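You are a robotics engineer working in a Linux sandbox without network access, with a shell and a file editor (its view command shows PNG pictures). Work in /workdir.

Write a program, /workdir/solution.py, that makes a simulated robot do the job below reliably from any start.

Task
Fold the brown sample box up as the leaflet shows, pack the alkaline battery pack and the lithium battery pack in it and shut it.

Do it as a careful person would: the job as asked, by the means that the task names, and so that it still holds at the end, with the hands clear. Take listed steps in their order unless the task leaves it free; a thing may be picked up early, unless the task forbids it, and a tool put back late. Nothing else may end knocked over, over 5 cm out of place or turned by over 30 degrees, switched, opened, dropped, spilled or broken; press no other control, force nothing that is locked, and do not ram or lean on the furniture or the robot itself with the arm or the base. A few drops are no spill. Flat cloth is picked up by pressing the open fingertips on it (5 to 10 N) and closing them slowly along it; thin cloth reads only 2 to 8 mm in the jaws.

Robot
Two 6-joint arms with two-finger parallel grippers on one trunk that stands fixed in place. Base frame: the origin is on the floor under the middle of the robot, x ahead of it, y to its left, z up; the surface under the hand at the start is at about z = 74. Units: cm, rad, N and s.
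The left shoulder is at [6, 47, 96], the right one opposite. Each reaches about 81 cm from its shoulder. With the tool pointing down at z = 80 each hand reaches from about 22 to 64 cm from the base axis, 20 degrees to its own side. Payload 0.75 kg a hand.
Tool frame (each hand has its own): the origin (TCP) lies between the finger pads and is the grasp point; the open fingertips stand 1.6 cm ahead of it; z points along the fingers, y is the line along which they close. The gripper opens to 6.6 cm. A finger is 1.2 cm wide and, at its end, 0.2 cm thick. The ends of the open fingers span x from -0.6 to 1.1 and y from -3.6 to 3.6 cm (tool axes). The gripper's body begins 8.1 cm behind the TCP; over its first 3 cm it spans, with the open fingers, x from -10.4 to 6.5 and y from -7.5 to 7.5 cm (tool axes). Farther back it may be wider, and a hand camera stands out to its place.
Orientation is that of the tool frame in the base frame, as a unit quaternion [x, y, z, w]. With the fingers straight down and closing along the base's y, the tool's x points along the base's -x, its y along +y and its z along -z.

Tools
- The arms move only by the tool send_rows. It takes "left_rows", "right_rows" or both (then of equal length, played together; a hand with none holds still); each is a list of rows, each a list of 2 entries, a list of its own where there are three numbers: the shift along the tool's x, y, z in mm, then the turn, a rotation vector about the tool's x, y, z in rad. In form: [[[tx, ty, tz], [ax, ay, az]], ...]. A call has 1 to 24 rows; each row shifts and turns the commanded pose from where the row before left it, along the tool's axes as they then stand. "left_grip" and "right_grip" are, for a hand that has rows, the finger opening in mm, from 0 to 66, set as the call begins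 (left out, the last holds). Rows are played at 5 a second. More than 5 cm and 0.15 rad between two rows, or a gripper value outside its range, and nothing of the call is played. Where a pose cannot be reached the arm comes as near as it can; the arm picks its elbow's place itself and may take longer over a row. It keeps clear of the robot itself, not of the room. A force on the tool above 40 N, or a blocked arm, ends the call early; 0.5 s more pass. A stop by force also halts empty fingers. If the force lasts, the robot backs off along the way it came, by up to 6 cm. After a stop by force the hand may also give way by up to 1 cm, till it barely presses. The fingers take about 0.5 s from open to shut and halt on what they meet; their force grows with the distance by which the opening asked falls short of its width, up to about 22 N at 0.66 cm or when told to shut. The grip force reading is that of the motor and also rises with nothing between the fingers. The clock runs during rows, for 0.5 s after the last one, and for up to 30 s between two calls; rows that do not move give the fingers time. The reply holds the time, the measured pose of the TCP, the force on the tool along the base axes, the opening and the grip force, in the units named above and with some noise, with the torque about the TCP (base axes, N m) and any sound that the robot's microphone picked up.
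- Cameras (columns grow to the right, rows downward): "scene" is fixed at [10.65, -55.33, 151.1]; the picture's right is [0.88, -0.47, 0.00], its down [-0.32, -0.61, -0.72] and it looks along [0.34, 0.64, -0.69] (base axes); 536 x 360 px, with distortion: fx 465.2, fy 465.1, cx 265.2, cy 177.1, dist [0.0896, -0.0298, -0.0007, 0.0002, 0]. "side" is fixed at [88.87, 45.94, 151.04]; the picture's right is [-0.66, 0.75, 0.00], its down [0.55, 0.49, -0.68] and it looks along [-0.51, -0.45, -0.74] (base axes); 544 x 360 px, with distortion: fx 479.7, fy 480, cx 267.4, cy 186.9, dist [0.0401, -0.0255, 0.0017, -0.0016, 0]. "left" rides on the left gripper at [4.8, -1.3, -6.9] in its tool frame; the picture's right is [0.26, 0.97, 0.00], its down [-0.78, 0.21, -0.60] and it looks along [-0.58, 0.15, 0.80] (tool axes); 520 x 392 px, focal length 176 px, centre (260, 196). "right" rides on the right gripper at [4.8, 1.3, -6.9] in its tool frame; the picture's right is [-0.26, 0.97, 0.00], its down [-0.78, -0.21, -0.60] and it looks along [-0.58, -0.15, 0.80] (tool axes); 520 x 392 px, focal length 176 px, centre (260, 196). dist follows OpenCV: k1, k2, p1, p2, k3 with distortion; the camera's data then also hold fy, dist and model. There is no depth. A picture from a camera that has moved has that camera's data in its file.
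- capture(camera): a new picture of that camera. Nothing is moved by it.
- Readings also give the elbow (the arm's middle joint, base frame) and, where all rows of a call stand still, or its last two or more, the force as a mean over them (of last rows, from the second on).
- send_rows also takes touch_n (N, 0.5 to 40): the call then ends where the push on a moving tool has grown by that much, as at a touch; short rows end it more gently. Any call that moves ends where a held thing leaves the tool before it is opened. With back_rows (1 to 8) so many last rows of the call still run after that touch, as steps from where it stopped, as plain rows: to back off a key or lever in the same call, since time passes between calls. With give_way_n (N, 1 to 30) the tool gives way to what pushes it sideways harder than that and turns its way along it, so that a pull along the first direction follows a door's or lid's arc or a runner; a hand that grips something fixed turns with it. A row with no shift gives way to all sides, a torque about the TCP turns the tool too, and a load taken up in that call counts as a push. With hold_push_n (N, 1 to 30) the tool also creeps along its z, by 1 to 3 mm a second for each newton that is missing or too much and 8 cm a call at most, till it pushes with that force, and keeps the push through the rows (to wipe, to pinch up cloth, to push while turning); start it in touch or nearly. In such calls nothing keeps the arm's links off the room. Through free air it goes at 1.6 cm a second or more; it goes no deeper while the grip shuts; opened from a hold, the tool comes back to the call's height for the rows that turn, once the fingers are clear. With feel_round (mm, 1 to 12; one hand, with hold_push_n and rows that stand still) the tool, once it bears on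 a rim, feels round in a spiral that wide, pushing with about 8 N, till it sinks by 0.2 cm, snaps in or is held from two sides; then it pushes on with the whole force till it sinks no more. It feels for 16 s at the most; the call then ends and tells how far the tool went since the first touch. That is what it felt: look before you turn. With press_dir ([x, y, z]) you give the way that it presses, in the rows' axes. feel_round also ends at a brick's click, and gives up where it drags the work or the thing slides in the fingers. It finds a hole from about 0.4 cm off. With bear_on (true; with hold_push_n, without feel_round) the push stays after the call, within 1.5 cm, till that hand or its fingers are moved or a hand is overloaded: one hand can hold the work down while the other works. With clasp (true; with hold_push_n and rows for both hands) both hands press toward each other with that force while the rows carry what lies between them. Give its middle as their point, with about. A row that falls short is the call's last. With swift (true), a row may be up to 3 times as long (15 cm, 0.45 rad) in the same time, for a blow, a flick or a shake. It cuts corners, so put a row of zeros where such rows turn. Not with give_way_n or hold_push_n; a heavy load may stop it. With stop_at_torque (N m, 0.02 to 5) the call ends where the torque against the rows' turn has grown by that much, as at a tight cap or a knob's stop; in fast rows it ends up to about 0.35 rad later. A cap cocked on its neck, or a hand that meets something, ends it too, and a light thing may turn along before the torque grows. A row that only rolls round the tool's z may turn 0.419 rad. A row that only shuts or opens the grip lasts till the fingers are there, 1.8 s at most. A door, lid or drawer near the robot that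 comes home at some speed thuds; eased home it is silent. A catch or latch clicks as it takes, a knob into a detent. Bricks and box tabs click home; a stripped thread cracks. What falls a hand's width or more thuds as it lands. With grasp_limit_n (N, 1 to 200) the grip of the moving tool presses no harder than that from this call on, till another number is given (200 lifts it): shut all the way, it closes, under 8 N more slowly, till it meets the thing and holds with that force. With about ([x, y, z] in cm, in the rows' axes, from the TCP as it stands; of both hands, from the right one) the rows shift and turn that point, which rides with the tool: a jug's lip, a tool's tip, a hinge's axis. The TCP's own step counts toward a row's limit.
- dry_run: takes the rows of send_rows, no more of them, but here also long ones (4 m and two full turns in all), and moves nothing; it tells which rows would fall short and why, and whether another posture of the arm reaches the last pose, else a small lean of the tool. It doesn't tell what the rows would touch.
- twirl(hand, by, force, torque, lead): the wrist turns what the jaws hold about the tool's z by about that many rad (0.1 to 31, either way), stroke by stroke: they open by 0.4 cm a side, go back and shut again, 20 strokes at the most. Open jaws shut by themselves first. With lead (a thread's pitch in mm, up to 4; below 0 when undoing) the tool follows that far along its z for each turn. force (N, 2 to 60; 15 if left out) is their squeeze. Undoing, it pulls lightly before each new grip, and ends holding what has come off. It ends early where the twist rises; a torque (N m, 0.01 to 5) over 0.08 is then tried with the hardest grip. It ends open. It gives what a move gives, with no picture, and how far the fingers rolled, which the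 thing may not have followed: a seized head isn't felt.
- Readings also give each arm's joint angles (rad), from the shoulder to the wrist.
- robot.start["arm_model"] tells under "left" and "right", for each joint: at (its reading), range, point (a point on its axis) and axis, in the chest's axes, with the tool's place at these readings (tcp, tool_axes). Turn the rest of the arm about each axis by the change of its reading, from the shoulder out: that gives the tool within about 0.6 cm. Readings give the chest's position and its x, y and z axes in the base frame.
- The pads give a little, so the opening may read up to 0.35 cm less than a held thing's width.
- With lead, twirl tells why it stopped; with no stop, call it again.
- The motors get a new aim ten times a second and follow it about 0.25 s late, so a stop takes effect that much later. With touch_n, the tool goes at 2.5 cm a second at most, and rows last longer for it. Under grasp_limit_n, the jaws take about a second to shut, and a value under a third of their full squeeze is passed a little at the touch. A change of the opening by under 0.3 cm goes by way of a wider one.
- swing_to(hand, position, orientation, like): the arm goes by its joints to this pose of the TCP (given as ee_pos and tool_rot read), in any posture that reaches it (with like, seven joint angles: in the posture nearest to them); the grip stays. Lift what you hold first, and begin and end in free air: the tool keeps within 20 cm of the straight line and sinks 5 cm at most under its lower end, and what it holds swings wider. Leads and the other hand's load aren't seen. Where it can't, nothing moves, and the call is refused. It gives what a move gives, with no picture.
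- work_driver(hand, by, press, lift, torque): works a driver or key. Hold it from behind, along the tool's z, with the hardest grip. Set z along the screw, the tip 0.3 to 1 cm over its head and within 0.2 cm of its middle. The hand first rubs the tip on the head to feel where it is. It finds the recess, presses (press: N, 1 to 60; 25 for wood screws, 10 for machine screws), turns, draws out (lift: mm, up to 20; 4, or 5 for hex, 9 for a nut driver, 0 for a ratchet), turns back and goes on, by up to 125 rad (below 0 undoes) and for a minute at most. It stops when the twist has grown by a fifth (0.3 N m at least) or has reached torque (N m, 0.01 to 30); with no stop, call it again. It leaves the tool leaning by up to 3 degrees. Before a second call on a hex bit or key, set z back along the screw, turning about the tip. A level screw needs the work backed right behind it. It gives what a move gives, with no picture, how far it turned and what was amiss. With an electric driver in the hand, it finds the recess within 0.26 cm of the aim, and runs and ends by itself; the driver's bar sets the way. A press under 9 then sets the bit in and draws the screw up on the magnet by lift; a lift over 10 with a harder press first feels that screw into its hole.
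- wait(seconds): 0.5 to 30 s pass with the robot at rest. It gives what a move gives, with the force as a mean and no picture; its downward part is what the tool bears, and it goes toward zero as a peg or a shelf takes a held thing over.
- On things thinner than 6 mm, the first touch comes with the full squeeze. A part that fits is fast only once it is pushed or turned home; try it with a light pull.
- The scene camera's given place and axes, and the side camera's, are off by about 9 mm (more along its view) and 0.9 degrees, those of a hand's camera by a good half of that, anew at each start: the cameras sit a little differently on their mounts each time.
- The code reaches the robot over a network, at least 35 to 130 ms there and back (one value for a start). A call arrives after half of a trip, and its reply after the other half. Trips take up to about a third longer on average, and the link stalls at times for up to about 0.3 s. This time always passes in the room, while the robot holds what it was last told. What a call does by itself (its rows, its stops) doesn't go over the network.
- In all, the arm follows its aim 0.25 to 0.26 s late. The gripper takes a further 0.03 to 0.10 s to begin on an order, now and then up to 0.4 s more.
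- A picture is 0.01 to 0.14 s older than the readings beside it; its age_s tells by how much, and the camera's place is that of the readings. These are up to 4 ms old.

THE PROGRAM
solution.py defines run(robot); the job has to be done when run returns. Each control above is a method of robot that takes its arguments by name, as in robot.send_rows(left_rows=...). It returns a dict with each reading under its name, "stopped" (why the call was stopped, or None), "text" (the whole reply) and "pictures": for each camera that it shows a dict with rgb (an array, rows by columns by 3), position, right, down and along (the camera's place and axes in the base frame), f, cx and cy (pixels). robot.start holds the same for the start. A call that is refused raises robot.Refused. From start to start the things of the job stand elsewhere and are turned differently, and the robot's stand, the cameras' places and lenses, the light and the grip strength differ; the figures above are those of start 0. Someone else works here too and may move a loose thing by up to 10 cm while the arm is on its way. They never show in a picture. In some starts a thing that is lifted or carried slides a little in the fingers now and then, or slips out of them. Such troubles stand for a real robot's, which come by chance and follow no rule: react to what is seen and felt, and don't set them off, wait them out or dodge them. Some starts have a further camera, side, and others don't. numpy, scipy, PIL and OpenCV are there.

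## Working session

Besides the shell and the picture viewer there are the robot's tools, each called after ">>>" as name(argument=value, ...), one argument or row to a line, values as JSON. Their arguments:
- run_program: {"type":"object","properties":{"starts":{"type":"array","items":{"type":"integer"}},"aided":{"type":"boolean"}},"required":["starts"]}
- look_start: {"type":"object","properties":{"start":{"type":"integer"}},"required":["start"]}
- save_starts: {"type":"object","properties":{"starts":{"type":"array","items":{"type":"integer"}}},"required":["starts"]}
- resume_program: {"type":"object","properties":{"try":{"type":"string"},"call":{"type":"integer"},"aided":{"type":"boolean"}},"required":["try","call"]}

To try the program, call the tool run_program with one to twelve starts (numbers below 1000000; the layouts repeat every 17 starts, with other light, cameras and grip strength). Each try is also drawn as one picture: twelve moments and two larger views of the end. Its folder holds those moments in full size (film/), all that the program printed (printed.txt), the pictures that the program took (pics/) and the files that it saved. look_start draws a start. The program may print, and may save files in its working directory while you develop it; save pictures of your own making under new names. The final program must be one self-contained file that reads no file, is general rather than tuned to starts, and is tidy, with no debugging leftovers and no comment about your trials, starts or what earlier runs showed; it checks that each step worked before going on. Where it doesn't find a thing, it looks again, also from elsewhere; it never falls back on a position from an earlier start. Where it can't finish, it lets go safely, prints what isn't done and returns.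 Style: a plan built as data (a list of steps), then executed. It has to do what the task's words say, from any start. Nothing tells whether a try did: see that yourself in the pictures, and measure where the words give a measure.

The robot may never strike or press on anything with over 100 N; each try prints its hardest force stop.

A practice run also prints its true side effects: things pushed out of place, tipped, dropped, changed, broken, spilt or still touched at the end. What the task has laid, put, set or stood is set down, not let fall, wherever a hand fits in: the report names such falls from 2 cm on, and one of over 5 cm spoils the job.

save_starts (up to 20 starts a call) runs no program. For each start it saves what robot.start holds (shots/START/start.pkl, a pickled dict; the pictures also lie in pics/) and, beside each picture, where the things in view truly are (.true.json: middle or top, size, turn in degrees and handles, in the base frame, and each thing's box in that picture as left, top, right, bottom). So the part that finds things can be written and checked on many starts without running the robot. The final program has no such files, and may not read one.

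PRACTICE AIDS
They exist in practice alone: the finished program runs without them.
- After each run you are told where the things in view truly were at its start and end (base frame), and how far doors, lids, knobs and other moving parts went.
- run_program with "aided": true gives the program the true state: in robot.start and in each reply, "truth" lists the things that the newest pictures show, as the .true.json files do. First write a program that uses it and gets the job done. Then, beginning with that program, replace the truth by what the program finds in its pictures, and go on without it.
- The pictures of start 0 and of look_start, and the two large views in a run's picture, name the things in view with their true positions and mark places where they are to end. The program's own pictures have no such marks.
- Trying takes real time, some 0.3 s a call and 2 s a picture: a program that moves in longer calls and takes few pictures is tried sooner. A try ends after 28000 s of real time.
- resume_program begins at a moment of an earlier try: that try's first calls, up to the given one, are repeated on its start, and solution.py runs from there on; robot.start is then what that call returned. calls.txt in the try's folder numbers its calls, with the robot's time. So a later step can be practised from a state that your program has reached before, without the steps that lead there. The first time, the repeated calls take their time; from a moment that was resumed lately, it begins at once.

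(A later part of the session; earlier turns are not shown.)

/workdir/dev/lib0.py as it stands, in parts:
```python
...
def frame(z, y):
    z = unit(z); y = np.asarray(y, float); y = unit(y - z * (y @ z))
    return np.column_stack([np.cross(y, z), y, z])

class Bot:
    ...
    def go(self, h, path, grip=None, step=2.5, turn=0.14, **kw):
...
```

>>> run_program(
  starts=[1],
  aided=true,
)

```text
start 1: the program ran to its end; ended at 20 s after 17 calls; force stops 0; side effects: none; picture: runs/002_start1/film.png
truly, at the start (base frame, cm): brown sample box middle [39.4, -12.5, 74.1], turned 158.0 degrees; alkaline battery pack middle [33.2, 9.8, 74.9], turned 153.0 degrees; brown sample box inside top [39.4, -12.7, 74.3], turned 158.0 degrees; lithium battery pack middle [45.1, 14.9, 74.9], turned -114.0 degrees; brown sample box left back ear middle [45.2, -25.0, 74.1], turned to 0.0 degrees (shut 90.0, open 0.0); brown sample box back wall middle [35.9, -21.4, 74.1], turned to -0.0 degrees (shut 90.0, open 0.0); brown sample box left lid wing middle [40.9, -33.3, 74.1], turned to 0.0 degrees (shut 90.0, open 0.0); brown sample box left side middle [48.7, -16.2, 74.1], turned to 0.0 degrees (shut 90.0, open 0.0); brown sample box lid middle [32.6, -29.7, 74.1], turned to 0.0 degrees (shut 90.0, open 0.0); brown sample box right back ear middle [26.6, -17.6, 74.1], turned to 0.0 degrees (shut 90.0, open 0.0); brown sample box right lid wing middle [24.0, -26.6, 74.1], turned to 0.0 degrees (shut 90.0, open 0.0); brown sample box lid flap middle [29.4, -37.7, 74.1], turned to 0.0 degrees (shut 90.0, open 0.0); brown sample box left front ear middle [52.2, -7.3, 74.1], turned to 0.0 degrees (shut 90.0, open 0.0); brown sample box right side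 middle [30.1, -8.8, 74.1], turned to 0.0 degrees (shut 90.0, open 0.0); brown sample box front wall middle [42.9, -3.6, 74.1], turned to -0.0 degrees (shut 90.0, open 0.0); box leaflet middle [69.4, -13.0, 87.3], turned -85.0 degrees
truly, at the end (base frame, cm): brown sample box middle [39.4, -12.5, 74.1], turned 158.0 degrees; alkaline battery pack middle [33.2, 9.8, 74.9], turned 153.0 degrees; brown sample box inside top [39.4, -12.7, 74.3], turned 158.0 degrees; lithium battery pack middle [45.1, 14.9, 74.9], turned -114.0 degrees; brown sample box left side middle [48.7, -16.2, 74.1], turned to 0.0 degrees (shut 90.0, open 0.0); brown sample box back wall middle [35.9, -21.4, 74.1], turned to -0.0 degrees (shut 90.0, open 0.0); brown sample box front wall middle [42.9, -3.6, 74.1], turned to -0.0 degrees (shut 90.0, open 0.0); brown sample box right side middle [30.1, -8.8, 74.1], turned to 0.0 degrees (shut 90.0, open 0.0); brown sample box wall top middle [43.7, -1.6, 74.1], turned to 0.0 degrees (shut 90.0, open 0.0); brown sample box left back ear middle [45.2, -25.0, 74.1], turned to 0.0 degrees (shut 90.0, open 0.0); brown sample box left front ear middle [52.2, -7.3, 74.1], turned to 0.0 degrees (shut 90.0, open 0.0); brown sample box inner wall middle [44.5, 0.4, 74.1], turned to 0.0 degrees (shut 90.0, open 0.0); brown sample box right back ear middle [26.6, -17.6, 74.1], turned to 0.0 degrees (shut 90.0, open 0.0); brown sample box right front ear middle [33.7, 0.1, 74.1], turned to 0.0 degrees (shut 90.0, open 0.0); brown sample box lid middle [32.6, -29.7, 74.1], turned to 0.0 degrees (shut 90.0, open 0.0); brown sample box left lid wing middle [40.9, -33.3, 74.1], turned to 0.0 degrees (shut 90.0, open 0.0)
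truly, parts that move: brown sample box left back ear turns from 90 (shut) to 0 (open) degrees: 0 at the start, 0 to 0 on the way, 0 at the end; brown sample box back wall turns from 90 (shut) to 0 (open) degrees: -0 at the start, -0 to -0 on the way, -0 at the end; brown sample box left lid wing turns from 90 (shut) to 0 (open) degrees: 0 at the start, 0 to 0 on the way, 0 at the end; brown sample box left side turns from 90 (shut) to 0 (open) degrees: 0 at the start, 0 to 0 on the way, 0 at the end; brown sample box lid turns from 90 (shut) to 0 (open) degrees: 0 at the start, 0 to 0 on the way, 0 at the end; brown sample box right back ear turns from 90 (shut) to 0 (open) degrees: 0 at the start, 0 to 0 on the way, 0 at the end; brown sample box right lid wing turns from 90 (shut) to 0 (open) degrees: 0 at the start, 0 to 0 on the way, 0 at the end; brown sample box lid flap turns from 90 (shut) to 0 (open) degrees: 0 at the start, 0 to 0 on the way, 0 at the end
10.8, 5.0, 1.9], 'yaw': -114.0, 'tilt': 0, 'foot_top_z': [74.0, 75.9]}, {'name': 'brown sample box left side', 'centre': [48.7, -16.2, 74.1], 'moves': 'turns', 'axis': [-0.37, -0.93, 0.0], 'pivot': [47.0, -15.5, 74.1], 'now': 0.0, 'shut_open': [90.0, 0.0]}, {'name': 'brown sample box back wall', 'centre': [35.9, -21.4, 74.1], 'moves': 'turns', 'axis': [-0.93, 0.37, 0.0], 'pivot': [36.6, -19.6, 74.1], 'now': -0.0, 'shut_open': [90.0, 0.0]}, {'name': 'brown sample box front wall', 'centre': [42.9, -3.6, 74.1], 'moves': 'turns', 'axis': [0.93, -0.37, 0.0], 'pivot': [42.2, -5.4, 74.1], 'now': -0.0, 'shut_open': [90.0, 0.0]}, {'name': 'brown sample box right side', 'centre': [30.1, -8.8, 74.1], 'moves': 'turns', 'axis': [0.37, 0.93, 0.0], 'pivot': [31.8, -9.5, 74.1], 'now': 0.0, 'shut_open': [90.0, 0.0]}, {'name':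 'brown sample box wall top', 'centre': [43.7, -1.6, 74.1], 'moves': 'turns', 'axis': [0.93, -0.37, 0.0], 'pivot': [43.6, -1.9, 74.1], 'now': 0.0, 'shut_open': [90.0, 0.0]}, {'name': 'brown sample box left back ear', 'centre': [45.2, -25.0, 74.1], 'handles': [[43.9, -26.1, 74.1]], 'moves': 'turns', 'axis': [-0.93, 0.37, 0.0], 'pivot': [46.1, -23.0, 74.1], 'now': 0.0, 'shut_open': [90.0, 0.0]}, {'name': 'brown sample box left front ear', 'centre': [52.2, -7.3, 74.1], 'handles': [[52.1, -5.4, 74.1]], 'moves': 'turns', 'axis': [0.93, -0.37, 0.0], 'pivot': [51.5, -9.4, 74.1], 'now': 0.0, 'shut_open': [90.0, 0.0]}, {'name': 'brown sample box inner wall', 'centre': [44.5, 0.4, 74.1], 'handles': [[44.9, 1.3, 74.1]], 'moves': 'turns', 'axis': [0.93, -0.37, 0.0], 'pivot': [43.9, -1.3, 74.1], 'now': 0.0, 'shut_open': [90.0, 0.0]}, {'name': 'brown sample box right back ear', 'centre': [26.6, -17.6, 74.1], 'handles': [[26.5, -19.2, 74.1]], 'moves': 'turns', 'axis': [-0.93, 0.37, 0.0], 'pivot': [27.3, -15.6, 74.1], 'now': 0.0, 'shut_open': [90.0, 0.0]}, {'name': 'brown sample box right front ear', 'centre': [33.7, 0.1, 74.1], 'handles': [[34.7, 1.5, 74.1]], 'moves': 'turns', 'axis': [0.93, -0.37, 0.0], 'pivot': [32.8, -2.0, 74.1], 'now': 0.0, 'shut_open': [90.0, 0.0]}, {'name': 'brown sample box lid', 'centre': [32.6, -29.7, 74.1], 'moves': 'turns', 'axis': [-0.93, 0.37, 0.0], 'pivot': [35.2, -23.1, 74.1], 'now': 0.0, 'shut_open': [90.0, 0.0]}, {'name': 'brown sample box left lid wing', 'centre': [40.9, -33.3, 74.1], 'handles': [[41.3, -34.3, 74.1]], 'moves': 'turns', 'axis': [-0.37, -0.93, 0.0], 'pivot': [39.7, -32.6, 74.1], 'now': 0.0, 'shut_open': [90.0, 0.0]}]
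```

```bash
cd /workdir/runs/002_start1; ls . film pics; cat calls.txt | cut -c1-200; cut -c1-600 printed.txt
```

```text
.:
calls.txt
film
film.png
pics
printed.txt
solution.py

film:
00_0s.png
01_0s.png
02_7s.png
03_7s.png
04_7s.png
05_13s.png
06_13s.png
07_18s.png
08_18s.png
09_18s.png
10_20s.png
11_20s.png

pics:
000_left.json
000_left.png
000_right.json
000_right.png
000_scene.json
000_scene.png
000_side.json
000_side.png
005_right.json
005_right.png
006_side.json
006_side.png
008_right.json
008_right.png
010_right.json
010_right.png
014_right.json
014_right.png
1 3.0 s send_rows
2 4.4 s send_rows
3 7.0 s send_rows
4 7.2 s capture
5 7.3 s capture
6 8.9 s send_rows
7 9.0 s capture
8 10.8 s send_rows
9 11.0 s capture
10 12.8 s send_rows
11 15.8 s send_rows
12 16.0 s capture
13 16.8 s send_rows
14 17.6 s send_rows
15 18.4 s send_rows
16 20.0 s wait
17 20.1 s dry_run
['Refused', 'start']
dict_keys(['stopped', 'text', 'clock', 'left_ee_pos', 'left_tool_rot', 'left_ft_force', 'left_ft_torque', 'left_gripper_width', 'left_grasp_force', 'left_joint angles', 'left_elbow', 'right_ee_pos', 'right_tool_rot', 'right_ft_force', 'right_ft_torque', 'right_gripper_width', 'right_grasp_force', 'right_joint angles', 'right_elbow', 'chest position', 'chest axes', 'truth', 'pictures', 'arm_model'])
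left cmd [ 30.  35. 105.] err [-0.    0.   -0.32] rot [-0.23  0.8   0.11] F [8.3, -4.4, 4.6] w 6.59 None []
clock: 3.0
left_ee_pos: [30.0, 35.0, 104.68]
left_tool_rot: [-0.001, 1.0, -0.002, -0.007]
left_ft_force: [8.3, -4.4, 4.6]
left_ft_torque: [0.16, 0.21, 0.01]
left_gripper_width: 6.59
left_grasp_force: 0.1
left_joint angles: [0.457, -0.29, 0.0, 1.922, 0.009, 1.522, 0.457]
left_elbow: [3.4, 48.3, 126.39]
right_ee_pos: [42.6, -23.98, 97.03]
right_tool_rot: [-0.001, 1.0, -0.004, -0.005]
right_ft_force: [-2.2, -2.1, -1.4]
right_ft_torque: [0.12, -0.2, 0.0]
right_gripper_width: 6.59
right_grasp_force: 0.1
right_joint angles: [0.562, 0.284, 0.0, 1.492, 0.0, 1.381, 0.56]
right_elbow: [18.02, -39.48, 123.1]
left joints allow a turn about the tool's z of: [3.491, -2.618]
chest position: [-0.0, 0.01, 95.99]
chest axes: [[1.0, 0.0, 0.0], [0.0, 1.0, 0.0], [0.0, 0.0, 1.0]]
dict_keys(['stopped', 'text', 'clock', 'left_ee_pos', 'left_tool_rot', 'left_ft_force', 'left_ft_torque', 'left_gripper_width', 'left_grasp_force', 'left_joint angles', 'left_elbow', 'right_ee_pos', 'right_tool_rot', 'right_ft_force', 'right_ft_torque', 'right_gripper_width', 'right_grasp_force', 'right_joint angles', 'right_elbow', "left joints allow a turn about the tool's z of", 'chest position', 'chest axes', 'truth', 'pictures'])
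right cmd [ 35. -20. 100.] err [-0.01  0.08 -0.35] rot [-0.52  0.83 -0.42] F [7.7, 7.2, 2.5] w 6.59 None []
right cmd [ 45. -20. 100.] err [-0.29 -0.14  0.28] rot [ 0.02  0.52 -0.32] F [-5.0, -5.1, 3.8] w 6.59 None []
taken
right cmd [ 56. -20.  96.] err [-0.17 -0.14  0.39] rot [ 0.24 -0.32 -0.41] F [-6.0, -4.4, 2.7] w 6.59 None []
right cmd [56. -5. 96.] err [ 0.12 -0.33  0.35] rot [-0.16 -0.32 -0.32] F [-7.3, -9.3, 2.6] w 6.59 None []
right cmd [ 45. -13.  96.] err [ 0.42  0.06 -1.1 ] rot [-1.38  0.32 -0.08] F [6.1, 7.5, -5.9] w 6.59 None []
right cmd [ 40. -13.  95.] err [-0.01  0.13  0.21] rot [-0.23 -1.03  0.34] F [-8.3, -8.0, -2.9] w 6.59 None []
right cmd [ 40. -13.  95.] err [-0.03  0.15  0.29] rot [-0.   -0.69  0.23] F [-9.1, -8.0, -2.7] w 6.59 None []
right cmd [ 40. -13.  95.] err [-0.02  0.15  0.3 ] rot [-0.   -0.69  0.23] F [-9.1, -6.7, -1.7] w 6.59 None []
right cmd [ 40. -13.  95.] err [-0.    0.16  0.31] rot [-0.   -0.69  0.23] F [-7.1, -7.1, -2.8] w 6.59 None []
clock: 20.0
left_ee_pos: [29.86, 35.18, 104.63]
left_tool_rot: [-0.002, 1.0, -0.003, -0.006]
left_ft_force: [3.8, -1.9, 0.5]
left_mean force: [4.3, -2.46, 0.7]
left_ft_torque: [0.1, 0.09, -0.01]
left_gripper_width: 6.59
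left_grasp_force: 0.1
left_joint angles: [0.452, -0.298, 0.0, 1.929, 0.01, 1.52, 0.456]
left_elbow: [3.19, 48.4, 126.4]
right_ee_pos: [40.02, -12.84, 95.31]
right_tool_rot: [-0.002, 1.0, 0.0, 0.006]
right_ft_force: [-7.2, -6.3, -1.8]
right_mean force: [-7.55, -6.83, -2.1]
right_ft_torque: [0.1, -0.2, 0.0]
right_gripper_width: 6.59
right_grasp_force: 0.0
right_joint angles: [0.791, 0.452, 0.0, 1.29, -0.009, 1.391, 0.789]
right_elbow: [19.01, -33.88, 120.4]
chest position: [-0.0, 0.01, 95.99]
chest axes: [[1.0, 0.0, 0.0], [0.0, 1.0, 0.0], [0.0, 0.0, 1.0]]
right hand would fall short: row 1 (row 1: joint 6 at its end (1 is at the shoulder); short by 0.1 cm and 0.716 rad; another posture of the arm reaches the last pose)
[{'name': 'brown sample box', 'centre': [39.4, -12.5, 74.1], 'size': [16.3, 15.3, 0.3], 'yaw': 158.0, 'tilt': 0, 'foot_top_z': [74.0, 74.3]}, {'name': 'alkaline battery pack', 'centre': [33.2, 9.8, 74.9], 'size': [10.8, 5.0, 1.9], 'yaw': 153.0, 'tilt': 0, 'foot_top_z': [74.0, 75.9]}, {'name': 'brown sample box inside', 'top': [39.4, -12.7, 74.3], 'size': [13.6, 11.6], 'yaw': 158.0}, {'name': 'lithium battery pack', 'centre': [45.1, 14.9, 74.9], 'size': [10.8, 5.0, 1.9], 'yaw': -114.0, 'tilt': 0, 'foot_top_z': [74.0, 75.9]}, {'name': 'brown sample box left side', 'centre': [48.7, -16.2, 74.1], 
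```

View /workdir/runs/002_start1/film.png

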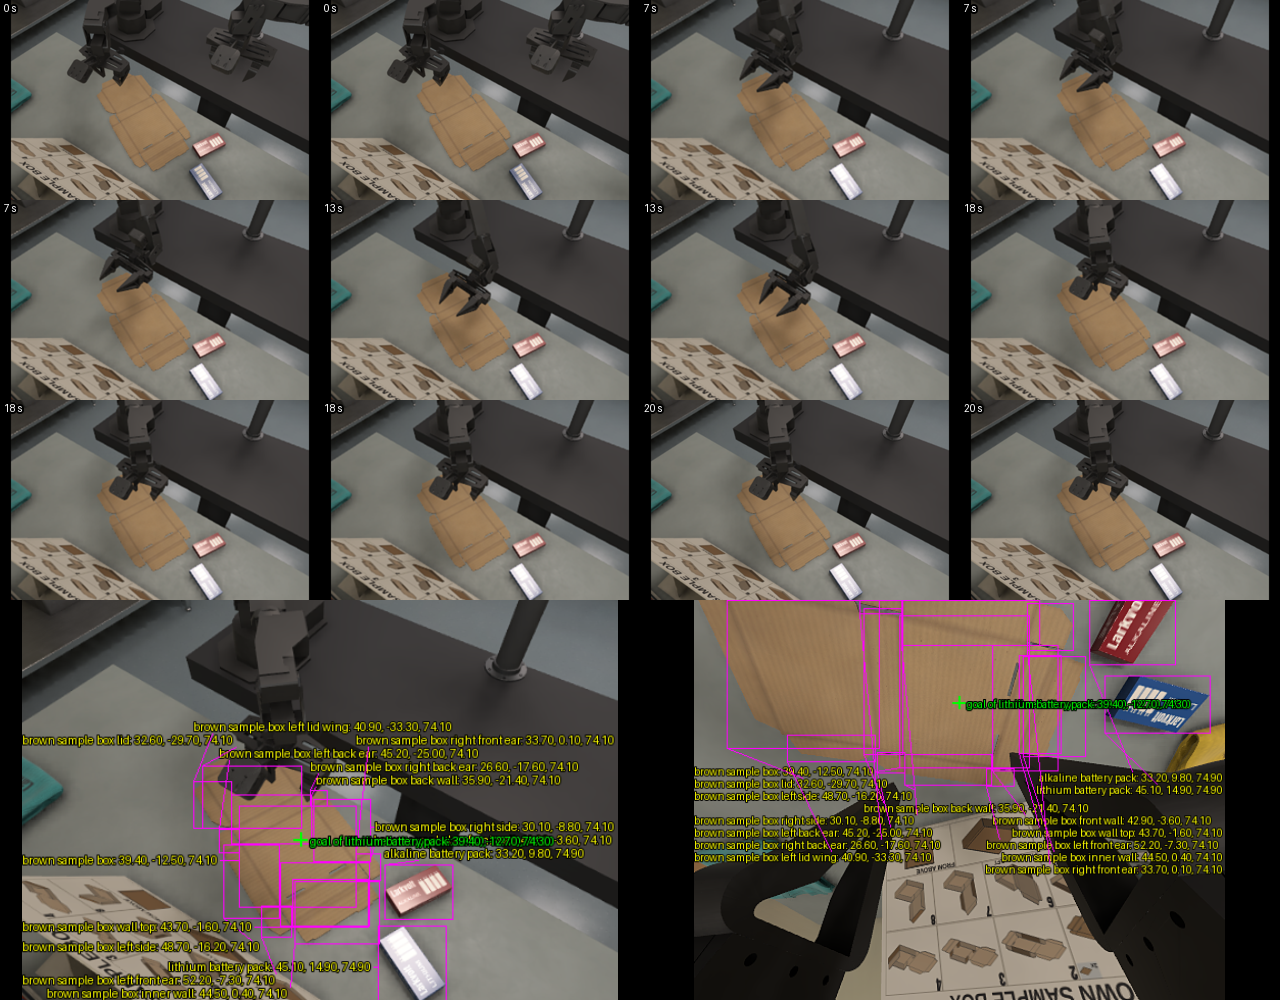

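```bash
cd /workdir/runs/002_start1/pics; python3 -c "
import cv2,numpy as np
ims=[cv2.resize(cv2.imread(f'{n}_right.png')[::-1,::-1],None,fx=1.7,fy=1.7,interpolation=cv2.INTER_CUBIC) for n in ['005','008','010','014']]
cv2.imwrite('/workdir/v/a.png',np.vstack([np.hstack(ims[:2]),np.hstack(ims[2:])]))"
```

```text
(no output)
```

View /workdir/v/a.png

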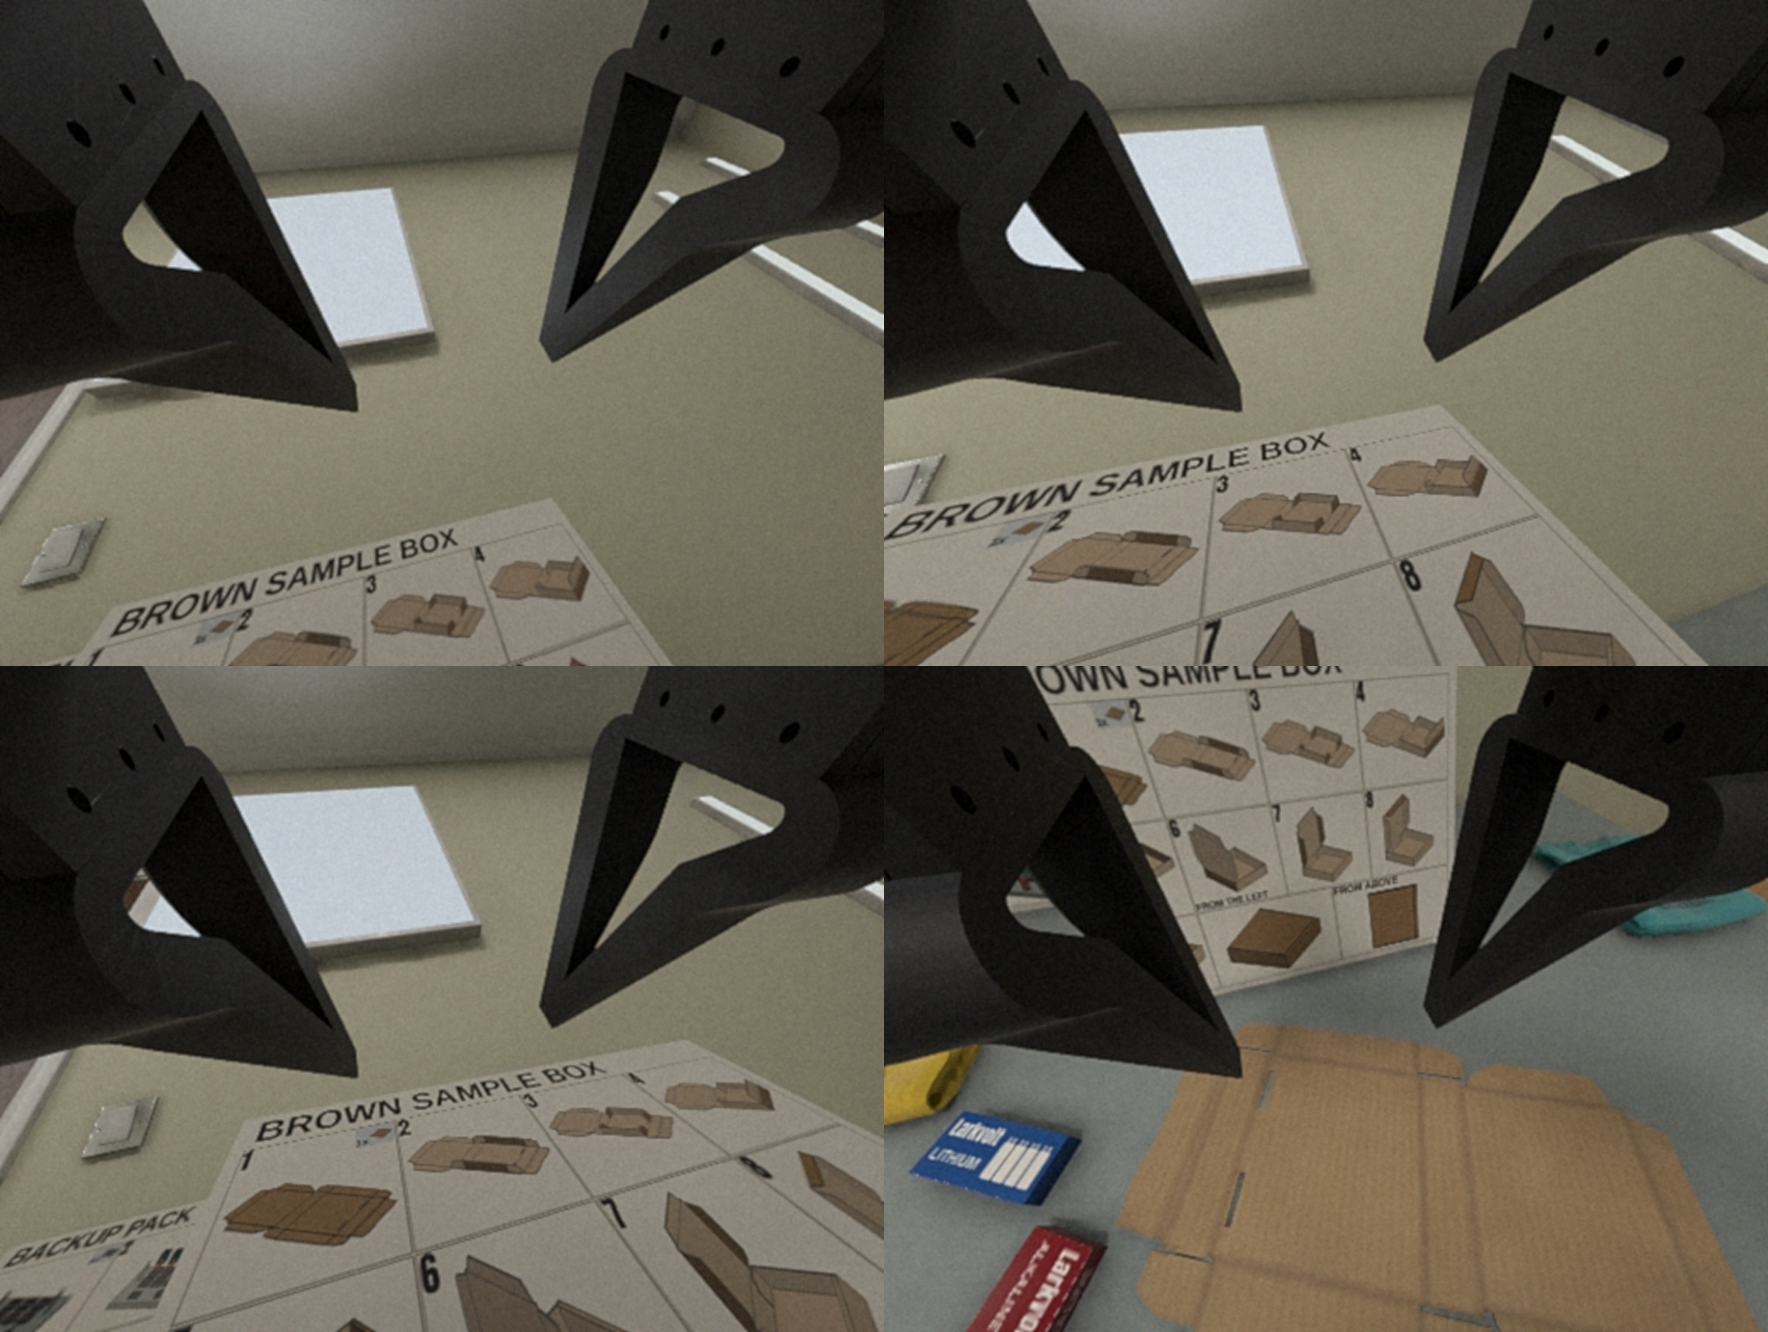

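```bash
cd /workdir/dev; cat > kin.py <<'E'
import numpy as np, pickle
from scipy.spatial.transform import Rotation as Rot
class Arm:
    def __init__(s, m, chest=(0,0,96)):
        k=[0,1,3,4,5,6]
        s.at=np.array(m['at'])[k]; s.rng=np.array(m['range'])[k]
        s.pt=np.array(m['point'])[k]+chest; s.ax=np.array(m['axis'])[k]
        s.tcp=np.array(m['tcp'])+chest; s.R0=Rot.from_matrix(np.array(m['tool_axes']).T).as_matrix()
    def fk(s,q):
        R=np.eye(3); t=np.zeros(3); P=[];A=[]
        for i in range(6):
            P.append(R@s.pt[i]+t); A.append(R@s.ax[i])
            Ri=Rot.from_rotvec(s.ax[i]*(q[i]-s.at[i])).as_matrix()
            t=t+R@(s.pt[i]-Ri@s.pt[i]); R=R@Ri
        return R@s.tcp+t,R@s.R0,np.array(P),np.array(A)
    def ik(s,p,R,q0=None):
        q=(s.at if q0 is None else q0).copy()
        for it in range(100):
            pp,RR,P,A=s.fk(q)
            e=np.r_[p-pp,20*Rot.from_matrix(R@RR.T).as_rotvec()]
            if np.linalg.norm(e)<1e-3: break
            J=np.vstack([np.cross(A,pp-P).T,20*A.T])
            dq=np.linalg.solve(J.T@J+1.0*np.eye(6),J.T@e); dq*=min(1,0.3/np.abs(dq).max())
            q=np.clip(q+dq,s.rng[:,0],s.rng[:,1])
        return q,np.linalg.norm(e)
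if __name__=='__main__':
    s=pickle.load(open('../shots/0/start.pkl','rb'))
    for h in ['left','right']:
        a=Arm(s['arm_model'][h]); p,R,P,A=a.fk(np.zeros(6)); print(np.round(p,2),np.round(R,3),np.round(P,2),np.round(A,3),sep='\n')
E
python3 kin.py
cat > lib1.py <<'E'
UP = np.array([0, 0, 1.])
def truth(b):
    return {t['name'].replace('brown sample box', '').strip(): t for t in b.last['truth']}
def boxframe(b):
    t = truth(b)['']; a = np.radians(t['yaw'])
    R = np.array([[np.cos(a), -np.sin(a), 0], [np.sin(a), np.cos(a), 0], [0, 0, 1]])
    return np.array([t['centre'][0], t['centre'][1], 74.0]), R
def angles(b):
    T = truth(b)
    s = ' '.join('%s=%.0f' % (''.join(w[0] for w in n.split()), t['now']) for n, t in sorted(T.items()) if 'now' in t and abs(t['now']) > 0.4)
    x = T.get('')
    return '  t=%.1f box %s %s tilt %s | %s' % (b.last['clock'], x and x['centre'], x and x['yaw'], x and x['tilt'], s)
def tip(p, R):
    return (np.asarray(p, float) - R @ [0, 0, 1.6], R)
def snap(b, *cams):
    for c in cams:
        b.last = b.r.capture(camera=c)
E
cat > e2.py <<'E'
def run(robot):
    b = Bot(robot)
    c, B = boxframe(b)
    W = lambda *p: c + B @ p
    s, k = np.sin(np.radians(35)), np.cos(np.radians(35))
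    RL = B @ frame([0.0, s, -k], [1, 0, 0]) 
    RL = frame(B @ [0, s, -k], [-1, 0, 0])
    RR = frame(B @ [0, -np.sin(.4), -np.cos(.4)], -B[:, 0])
    print(RL, RR)
    b.go('right', [tip(W(14, 10, 15), RR)], grip=0)
    b.go('left', [tip(W(-1, -3, 15), RL)], grip=0)
    snap(b, 'left', 'right')
    b.go('left', [tip(W(-1, -3, 2), RL)])
    for z in [1, .5, 0, -.5, -1, -1.5]:
        b.go('left', [tip(W(-1, -3, z), RL)], step=.5)
    b.go('right', [tip(W(13.5, 2, 2), RR)])
    for z in [1, .5, 0, -.5, -1]:
        b.go('right', [tip(W(13.5, 2, z), RR)], step=.5)
    snap(b, 'right', 'scene', 'side')
    b.go('right', [tip(W(13.5, 2, -.3), RR)], step=.5)
    for x in [13, 12.5, 12, 11.5, 11]:
        b.go('right', [tip(W(x, 2, -.3), RR)], step=.5); print(angles(b))
    snap(b, 'right')
    for x, z in [(10.8, .2), (10.6, .7), (10.3, 1.2), (10, 1.7), (9.5, 2)]:
        b.go('right', [tip(W(x, 2, z), RR)], step=.5); print(angles(b))
    snap(b, 'right', 'scene', 'side')
E
cat lib0.py lib1.py e2.py > ../solution.py
```

```text
[ 11.95  47.   175.98]
[[ 1.     0.001 -0.001]
 [-0.001  1.     0.   ]
 [ 0.001 -0.     1.   ]]
[[  6.    47.    91.2 ]
 [  6.    47.    96.  ]
 [ 11.95  47.   126.  ]
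 [ 11.94  46.99 146.  ]
 [ 11.95  47.   156.  ]
 [ 11.95  47.   166.47]]
[[ 0.  0. -1.]
 [ 0.  1.  0.]
 [ 0.  1. -0.]
 [-0.  0. -1.]
 [-0.  1.  0.]
 [-0. -0. -1.]]
[ 11.93 -47.   175.97]
[[ 1.    -0.001 -0.001]
 [ 0.001  1.     0.   ]
 [ 0.001 -0.     1.   ]]
[[  6.   -47.    91.19]
 [  6.   -47.    96.  ]
 [ 11.95 -47.   126.  ]
 [ 11.95 -46.99 146.01]
 [ 11.95 -47.   156.  ]
 [ 11.95 -46.99 166.47]]
[[ 0.  0.  1.]
 [-0.  1.  0.]
 [-0.  1. -0.]
 [-0.  0.  1.]
 [ 0.  1.  0.]
 [-0.  0.  1.]]
```

>>> run_program(
  starts=[6],
  aided=true,
)

```text
start 6: the program ran to its end; ended at 30 s after 35 calls; force stops 0; side effects: sample box is still touched; picture: runs/003_start6/film.png
truly, at the start (base frame, cm): brown sample box middle [43.4, -2.2, 74.1], turned -176.0 degrees; alkaline battery pack middle [34.4, 30.0, 74.9], turned 106.0 degrees; brown sample box inside top [43.4, -2.4, 74.3], turned -176.0 degrees; lithium battery pack middle [49.7, 22.7, 74.9], turned 64.0 degrees; brown sample box right side middle [33.4, -2.9, 74.1], turned to 0.0 degrees (shut 90.0, open 0.0); brown sample box right front ear middle [32.7, 6.6, 74.1], turned to 0.0 degrees (shut 90.0, open 0.0); brown sample box right back ear middle [34.1, -12.3, 74.1], turned to 0.0 degrees (shut 90.0, open 0.0); brown sample box front wall middle [42.7, 7.3, 74.1], turned to -0.0 degrees (shut 90.0, open 0.0); brown sample box back wall middle [44.1, -11.7, 74.1], turned to -0.0 degrees (shut 90.0, open 0.0); brown sample box wall top middle [42.6, 9.5, 74.1], turned to 0.0 degrees (shut 90.0, open 0.0); brown sample box inner wall middle [42.4, 11.6, 74.1], turned to 0.0 degrees (shut 90.0, open 0.0); brown sample box left side middle [53.4, -1.5, 74.1], turned to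 0.0 degrees (shut 90.0, open 0.0); brown sample box right lid wing middle [35.7, -21.6, 74.1], turned to 0.0 degrees (shut 90.0, open 0.0); yellow t-shirt middle [61.5, 42.0, 75.1], its own corners (two of the hem, then the upper outer ends) [[73.5, 44.4, 75.3], [73.3, 37.8, 74.9], [64.7, 35.0, 74.9], [64.8, 49.2, 75.1]], the middle of its top edge [74.0, 42.2, 74.8], 27% lying open; brown sample box lid middle [44.8, -20.7, 74.1], turned to -0.0 degrees (shut 90.0, open 0.0); brown sample box left front ear middle [52.7, 8.1, 74.1], turned to 0.0 degrees (shut 90.0, open 0.0)
truly, at the end (base frame, cm): brown sample box middle [44.0, -2.8, 74.1], turned -176.0 degrees; alkaline battery pack middle [34.4, 30.0, 74.9], turned 106.0 degrees; brown sample box inside top [44.0, -3.0, 74.3], turned -176.0 degrees; lithium battery pack middle [49.7, 22.7, 74.9], turned 64.0 degrees; brown sample box right side middle [34.0, -3.6, 74.2], turned to 0.1 degrees (shut 90.0, open 0.0); brown sample box front wall middle [43.3, 6.7, 74.2], turned to 0.0 degrees (shut 90.0, open 0.0); brown sample box right back ear middle [34.7, -13.0, 74.2], turned to 0.1 degrees (shut 90.0, open 0.0); brown sample box inner wall middle [43.0, 11.0, 74.2], turned to -0.0 degrees (shut 90.0, open 0.0); brown sample box left side middle [54.0, -2.1, 74.2], turned to 0.2 degrees (shut 90.0, open 0.0); brown sample box left front ear middle [53.3, 7.5, 74.2], turned to 0.0 degrees (shut 90.0, open 0.0); brown sample box right front ear middle [33.3, 6.0, 74.2], turned to 0.0 degrees (shut 90.0, open 0.0); brown sample box back wall middle [44.7, -12.3, 74.1], turned to 0.0 degrees (shut 90.0, open 0.0); brown sample box left back ear middle [54.6, -11.5, 74.2], turned to 0.0 degrees (shut 90.0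, open 0.0); brown sample box right lid wing middle [36.3, -22.2, 74.2], turned to 0.0 degrees (shut 90.0, open 0.0); brown sample box lid middle [45.3, -21.3, 74.1], turned to -0.0 degrees (shut 90.0, open 0.0); brown sample box left lid wing middle [54.4, -20.9, 74.2], turned to 0.0 degrees (shut 90.0, open 0.0)
truly, parts that move: brown sample box right side turns from 90 (shut) to 0 (open) degrees: 0 at the start, 0 to 0.1 on the way, 0.1 at the end; brown sample box right front ear turns from 90 (shut) to 0 (open) degrees: 0 at the start, 0 to 0 on the way, 0 at the end; brown sample box right back ear turns from 90 (shut) to 0 (open) degrees: 0 at the start, 0 to 0.1 on the way, 0.1 at the end; brown sample box front wall turns from 90 (shut) to 0 (open) degrees: -0 at the start, -0 to -0 on the way, 0 at the end; brown sample box back wall turns from 90 (shut) to 0 (open) degrees: -0 at the start, -0 to -0 on the way, 0 at the end; brown sample box wall top turns from 90 (shut) to 0 (open) degrees: 0 at the start, 0 to 0 on the way, -0 at the end; brown sample box inner wall turns from 90 (shut) to 0 (open) degrees: 0 at the start, 0 to 0 on the way, -0 at the end; brown sample box left side turns from 90 (shut) to 0 (open) degrees: 0 at the start, 0 to 0.2 on the way, 0.2 at the end
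 cmd [44.12  1.78 73.81] err [ 0.47 -0.33  1.85] rot [-0.8  -0.92  0.06] F [-9.5, 10.2, 16.5] w 0.0 None []
right cmd [30.12 -5.76 77.47] err [ 0.11 -0.14  0.6 ] rot [ 0.2  -0.21 -0.07] F [-4.9, -7.2, 4.4] w 0.0 None []
right cmd [30.12 -5.76 76.47] err [ 0.11 -0.    0.67] rot [ 0.27 -0.3  -0.01] F [-2.9, -4.6, 3.6] w 0.0 None []
right cmd [30.12 -5.76 75.97] err [ 0.07 -0.03  0.59] rot [ 0.2  -0.21 -0.07] F [-4.5, -6.1, 4.2] w 0.0 None []
right cmd [30.12 -5.76 75.47] err [ 0.07 -0.02  0.62] rot [ 0.2  -0.05 -0.04] F [-4.8, -6.1, 4.0] w 0.0 None []
right cmd [30.12 -5.76 74.97] err [0.1  0.05 0.87] rot [ 0.29 -0.32  0.07] F [-5.9, -10.4, 9.2] w 0.0 None []
right cmd [30.12 -5.76 74.47] err [0.14 0.15 1.37] rot [ 0.7  -0.24  0.16] F [-7.2, -15.2, 17.4] w 0.0 None []
right cmd [30.12 -5.76 75.17] err [0.14 0.15 0.66] rot [ 0.52 -0.2  -0.07] F [-3.9, -7.4, 8.5] w 0.0 None []
right cmd [30.61 -5.72 75.17] err [-0.16  0.25  0.67] rot [ 0.46 -0.33  0.15] F [-7.8, -9.1, 5.9] w 0.0 None []
  t=21.1 box [43.9, -2.8, 74.1] -176.0 tilt 0 | 
right cmd [31.11 -5.69 75.17] err [-0.13  0.3   0.68] rot [ 0.46 -0.33  0.15] F [-6.6, -6.7, 4.2] w 0.0 None []
  t=22.1 box [43.9, -2.8, 74.1] -176.0 tilt 0 | 
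right cmd [31.61 -5.65 75.17] err [-0.19  0.3   0.69] rot [ 0.6  -0.31  0.07] F [-7.2, -6.2, 4.5] w 0.0 None []
  t=23.0 box [43.9, -2.8, 74.1] -176.0 tilt 0 | 
right cmd [32.11 -5.62 75.17] err [-0.17  0.33  0.69] rot [ 0.6  -0.31  0.07] F [-6.9, -7.1, 3.1] w 0.0 None []
  t=24.0 box [43.9, -2.8, 74.1] -176.0 tilt 0 | 
right cmd [32.61 -5.58 75.17] err [-0.3   0.37  0.69] rot [ 0.45 -0.35  0.23] F [-9.0, -8.6, 5.7] w 0.0 None []
  t=24.9 box [44.0, -2.8, 74.1] -176.0 tilt 0 | 
right cmd [32.81 -5.57 75.67] err [-0.11  0.13  0.27] rot [ 0.19 -0.26  0.16] F [-5.6, -6.7, 0.8] w 0.0 None []
  t=25.9 box [44.0, -2.8, 74.1] -176.0 tilt 0 | 
right cmd [33.01 -5.56 76.17] err [-0.29 -0.01 -0.2 ] rot [-0.24  0.14  0.16] F [-3.5, -4.9, -1.4] w 0.0 None []
  t=26.9 box [44.0, -2.8, 74.1] -176.0 tilt 0 | 
right cmd [33.31 -5.54 76.67] err [-0.55 -0.09 -0.61] rot [-0.58  0.43  0.31] F [-5.2, -4.0, -2.9] w 0.0 None []
  t=27.8 box [44.0, -2.8, 74.1] -176.0 tilt 0 | 
right cmd [33.61 -5.51 77.17] err [-0.83 -0.18 -1.01] rot [-1.02  0.95  0.5 ] F [-5.6, -1.6, -5.2] w 0.0 None []
  t=28.8 box [44.0, -2.8, 74.1] -176.0 tilt 0 | 
right cmd [34.11 -5.48 77.47] err [-0.42 -0.26 -0.87] rot [-0.73  0.6   0.26] F [-3.3, -1.6, -4.2] w 0.0 None []
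  t=29.7 box [44.0, -2.8, 74.1] -176.0 tilt 0 |
```

```bash
cd /workdir/runs/003_start6; head -18 printed.txt; ls pics | grep png; cat > /workdir/dev/mont.py <<'E'
import sys,cv2,numpy as np,glob,os
# usage: mont.py run scale cols names...
run=glob.glob(f'/workdir/runs/{sys.argv[1]}*')[0]; sc=float(sys.argv[2]); cols=int(sys.argv[3])
names=sys.argv[4:] or sorted(os.path.basename(f)[:-4] for f in glob.glob(run+'/pics/*.png') if not os.path.basename(f).startswith('000'))
ims=[]
for n in names:
    for f in sorted(glob.glob(f'{run}/pics/{n}*.png') or glob.glob(f'{run}/{n}*.png')):
        im=cv2.imread(f); c=np.zeros((392,560,3),np.uint8); h,w=min(392,im.shape[0]),min(560,im.shape[1]); c[:h,:w]=im[:h,:w]
        c=cv2.resize(c,None,fx=sc,fy=sc,interpolation=cv2.INTER_CUBIC if sc>1 else cv2.INTER_AREA)
        c=(255*(c/255.)**0.8).astype(np.uint8)
        cv2.putText(c,os.path.basename(f)[:-4],(4,14),0,.5,(0,255,255),1); ims.append(c)
while len(ims)%cols: ims.append(np.zeros_like(ims[0]))
cv2.imwrite('/workdir/v/a.png',np.vstack([np.hstack(ims[i:i+cols]) for i in range(0,len(ims),cols)]))
E
python3 /workdir/dev/mont.py 003 1 3
```

```text
[[ 0.   -1.    0.04]
 [-0.82 -0.02 -0.57]
 [ 0.57 -0.03 -0.82]] [[-0.06  1.   -0.03]
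 [ 0.92  0.07  0.39]
 [ 0.39  0.   -0.92]]
right cmd [ 30.18 -13.77  90.47] err [-0.13  0.14 -0.45] rot [-0.67  0.57  0.83] F [6.6, 7.6, -1.5] w 0.0 None []
left cmd [44.12  1.78 90.31] err [-0.11  0.49 -0.06] rot [ 0.89 -0.18 -0.31] F [-9.7, 9.4, 0.8] w 0.0 None []
left cmd [44.12  1.78 77.31] err [0.2  0.03 0.62] rot [ 0.2  -0.47 -0.14] F [0.7, 0.0, 4.1] w 0.0 None []
left cmd [44.12  1.78 76.31] err [0.11 0.11 0.28] rot [ 0.55 -0.11 -0.08] F [-5.8, 5.3, 4.5] w 0.0 None []
left cmd [44.12  1.78 75.81] err [0.02 0.19 0.2 ] rot [ 0.63 -0.03 -0.1 ] F [-8.5, 7.5, 4.6] w 0.0 None []
left cmd [44.12  1.78 75.31] err [0.05 0.15 0.41] rot [ 0.48 -0.19 -0.06] F [-7.9, 7.0, 7.4] w 0.0 None []
left cmd [44.12  1.78 74.81] err [0.19 0.   0.89] rot [ 0.12 -0.34 -0.02] F [-9.5, 8.9, 9.2] w 0.0 None []
left cmd [44.12  1.78 74.31] err [ 0.32 -0.17  1.37] rot [-0.24 -0.66  0.08] F [-9.3, 9.3, 12.5] w 0.0 None []
left cmd [44.12  1.78 73.81] err [ 0.47 -0.33  1.85] rot [-0.8  -0.92  0.06] F [-9.5, 10.2, 16.5] w 0.0 None []
right cmd [30.12 -5.76 77.47] err [ 0.11 -0.14  0.6 ] rot [ 0.2  -0.21 -0.07] F [-4.9, -7.2, 4.4] w 0.0 None []
right cmd [30.12 -5.76 76.47] err [ 0.11 -0.    0.67] rot [ 0.27 -0.3  -0.01] F [-2.9, -4.6, 3.6] w 0.0 None []
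right cmd [30.12 -5.76 75.97] err [ 0.07 -0.03  0.59] rot [ 0.2  -0.21 -0.07] F [-4.5, -6.1, 4.2] w 0.0 None []
right cmd [30.12 -5.76 75.47] err [ 0.07 -0.02  0.62] rot [ 0.2  -0.05 -0.04] F [-4.8, -6.1, 4.0] w 0.0 None []
000_left.png
000_right.png
000_scene.png
000_side.png
004_left.png
005_right.png
021_right.png
022_scene.png
023_side.png
031_right.png
037_right.png
038_scene.png
039_side.png
```

View /workdir/v/a.png

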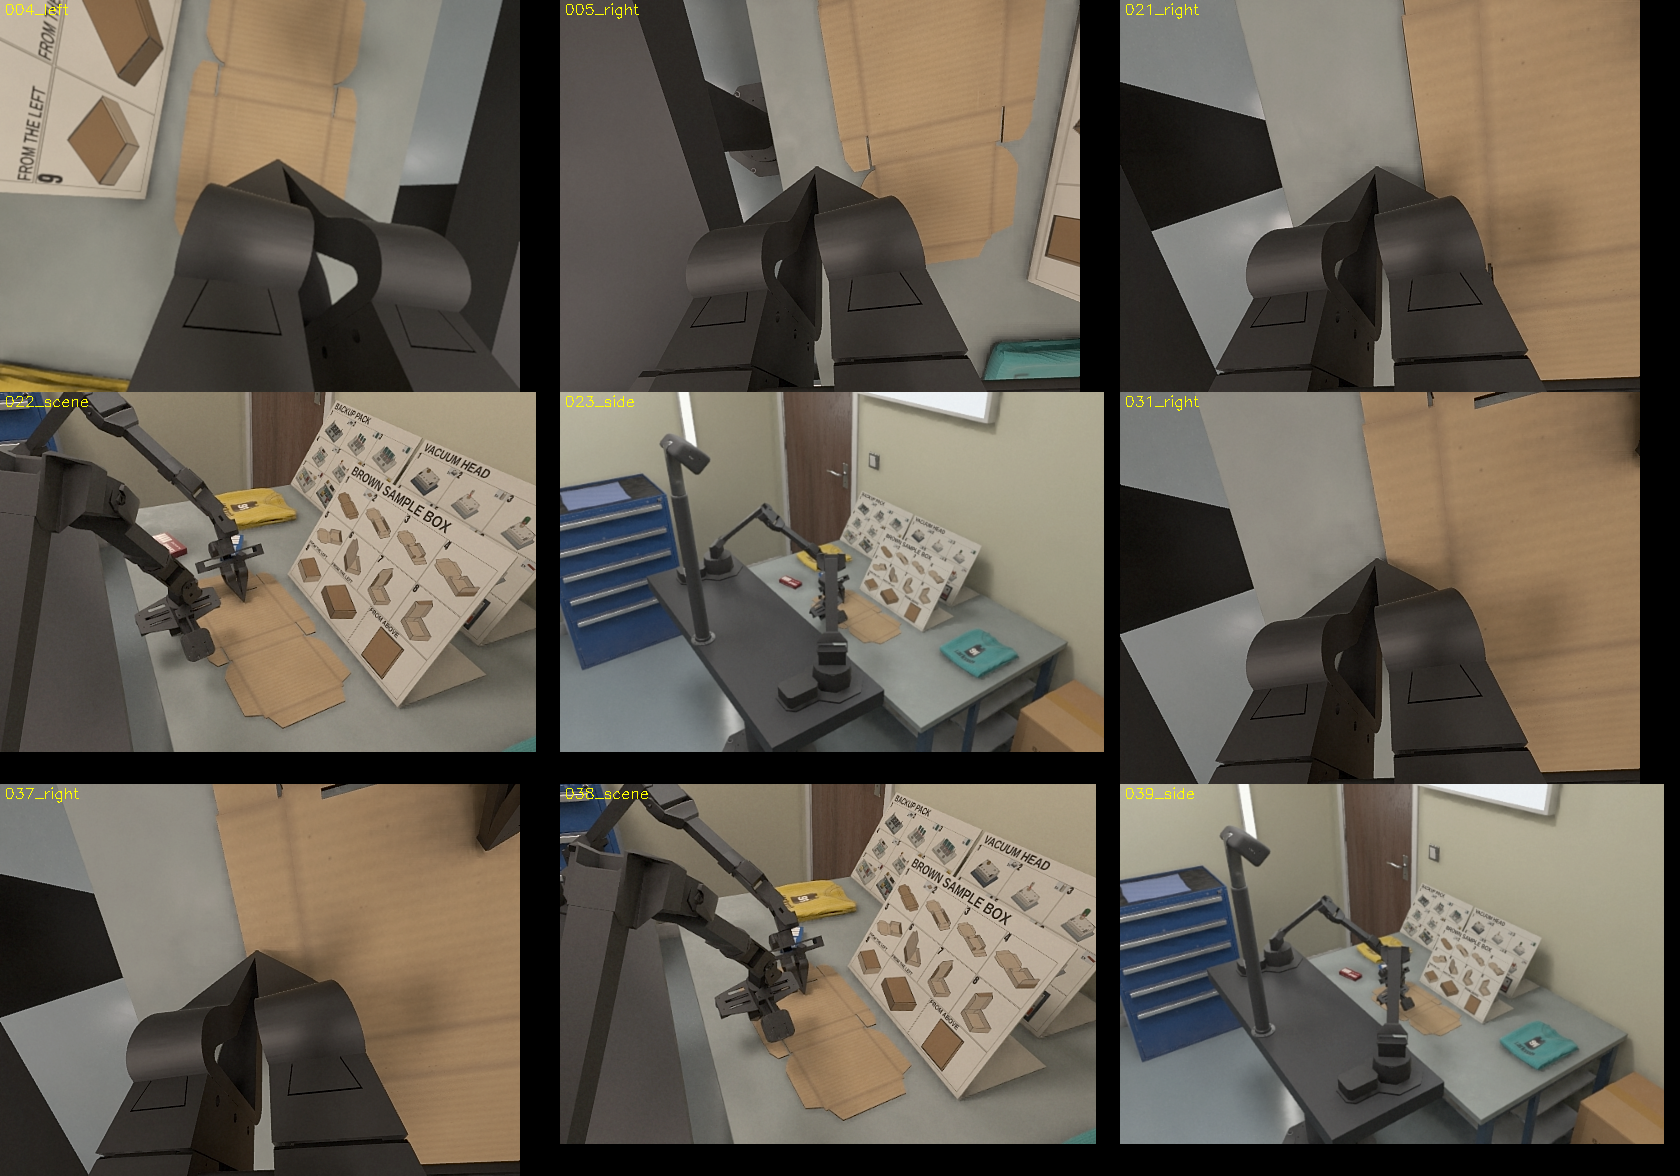

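```bash
cd /workdir/dev; cat > rec.py <<'E'
class Rec:
    """development wrapper: logs every call"""
    def __init__(s, robot):
        s._r = robot; s.start = robot.start; s.Refused = robot.Refused; s.log = [('start', {}, s._slim(robot.start))]; s.notes = {}
    def _slim(s, r):
        o = {k: v for k, v in r.items() if k not in ('pictures',)}
        o['pictures'] = {c: dict(p) for c, p in r.get('pictures', {}).items()}
        for p in o['pictures'].values():
            p['rgb'] = cv2.imencode('.png', p['rgb'])[1]
        return o
    def __getattr__(s, n):
        def f(**kw):
            r = getattr(s._r, n)(**kw); s.log.append((n, kw, s._slim(r))); return r
        return f
    def save(s):
        pickle.dump({'log': s.log, 'notes': s.notes}, open('log.pkl', 'wb'))
E
cat > e3.py <<'E'
def run(robot):
    robot = Rec(robot)
    try: run2(robot)
    finally: robot.save()
def run2(robot):
    b = Bot(robot)
    c, B = boxframe(b)
    W = lambda *p: c + B @ p
    rng = np.random.default_rng(0)
    snap(b, 'left', 'right')
    for h, sg in (('right', 1), ('left', -1)):
        o = 'left' if h == 'right' else 'right'
        b.go(o, [([30, 35 * sg, 100], frame([0, 0, -1], [0, 1, 0]))])
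        views = [((0, 14, 16), .6, 0), ((0, 0, 12), .6, 0), ((6, 8, 6), .5, .3), ((-5, 8, 6), .5, -.3), ((5, 25, 6), .5, 0), ((-4, 25, 6), .4, 0), ((6, -6, 6), .5, 0), ((-5, -6, 6), .6, 0)] if h == 'right' else \
                [((0, -14, 16), .6, 0), ((0, 0, 12), .6, 0), ((6, -14, 6), .5, .3), ((-4, -14, 6), .5, -.3), ((0, -12, 3), .3, 0), ((6, 2, 6), .6, 0)]
        for i, (p, t, yaw) in enumerate(views):
            R = Rot.from_rotvec([0, 0, yaw]).as_matrix() @ frame([0, sg * np.sin(t), -np.cos(t)], [-sg, 0, 0])
            b.go(h, [tip(W(*p), R)], grip=66)
            robot.notes[len(robot.log) - 1] = b.cmd.copy()
            snap(b, h)
            p0 = b.cmd[h][0]
            if i in (2, 5):
                for d in [(2, 0, 0), (0, 2, 0), (0, 0, 2), (-2, 0, 0), (0, -2, 0), (0, 0, -2), (0, 0, .4), (0, 0, .4), (0, 0, .4), (0, 0, .4), (0, 0, .4)]:
                    b.go(h, [(b.cmd[h][0] + d, R)], step=1)
                    robot.notes[len(robot.log) - 1] = b.cmd.copy()
                snap(b, h)
        b.go(h, [tip(W(0, 0, 15), R)], grip=0)
        b.go(h, [b.cmd[h]] * 3)
        snap(b, h)
        b.go(h, [b.cmd[h]] * 3, grip=30)
        snap(b, h)
E
cat lib0.py lib1.py rec.py e3.py > ../solution.py
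```

```text
(no output)
```

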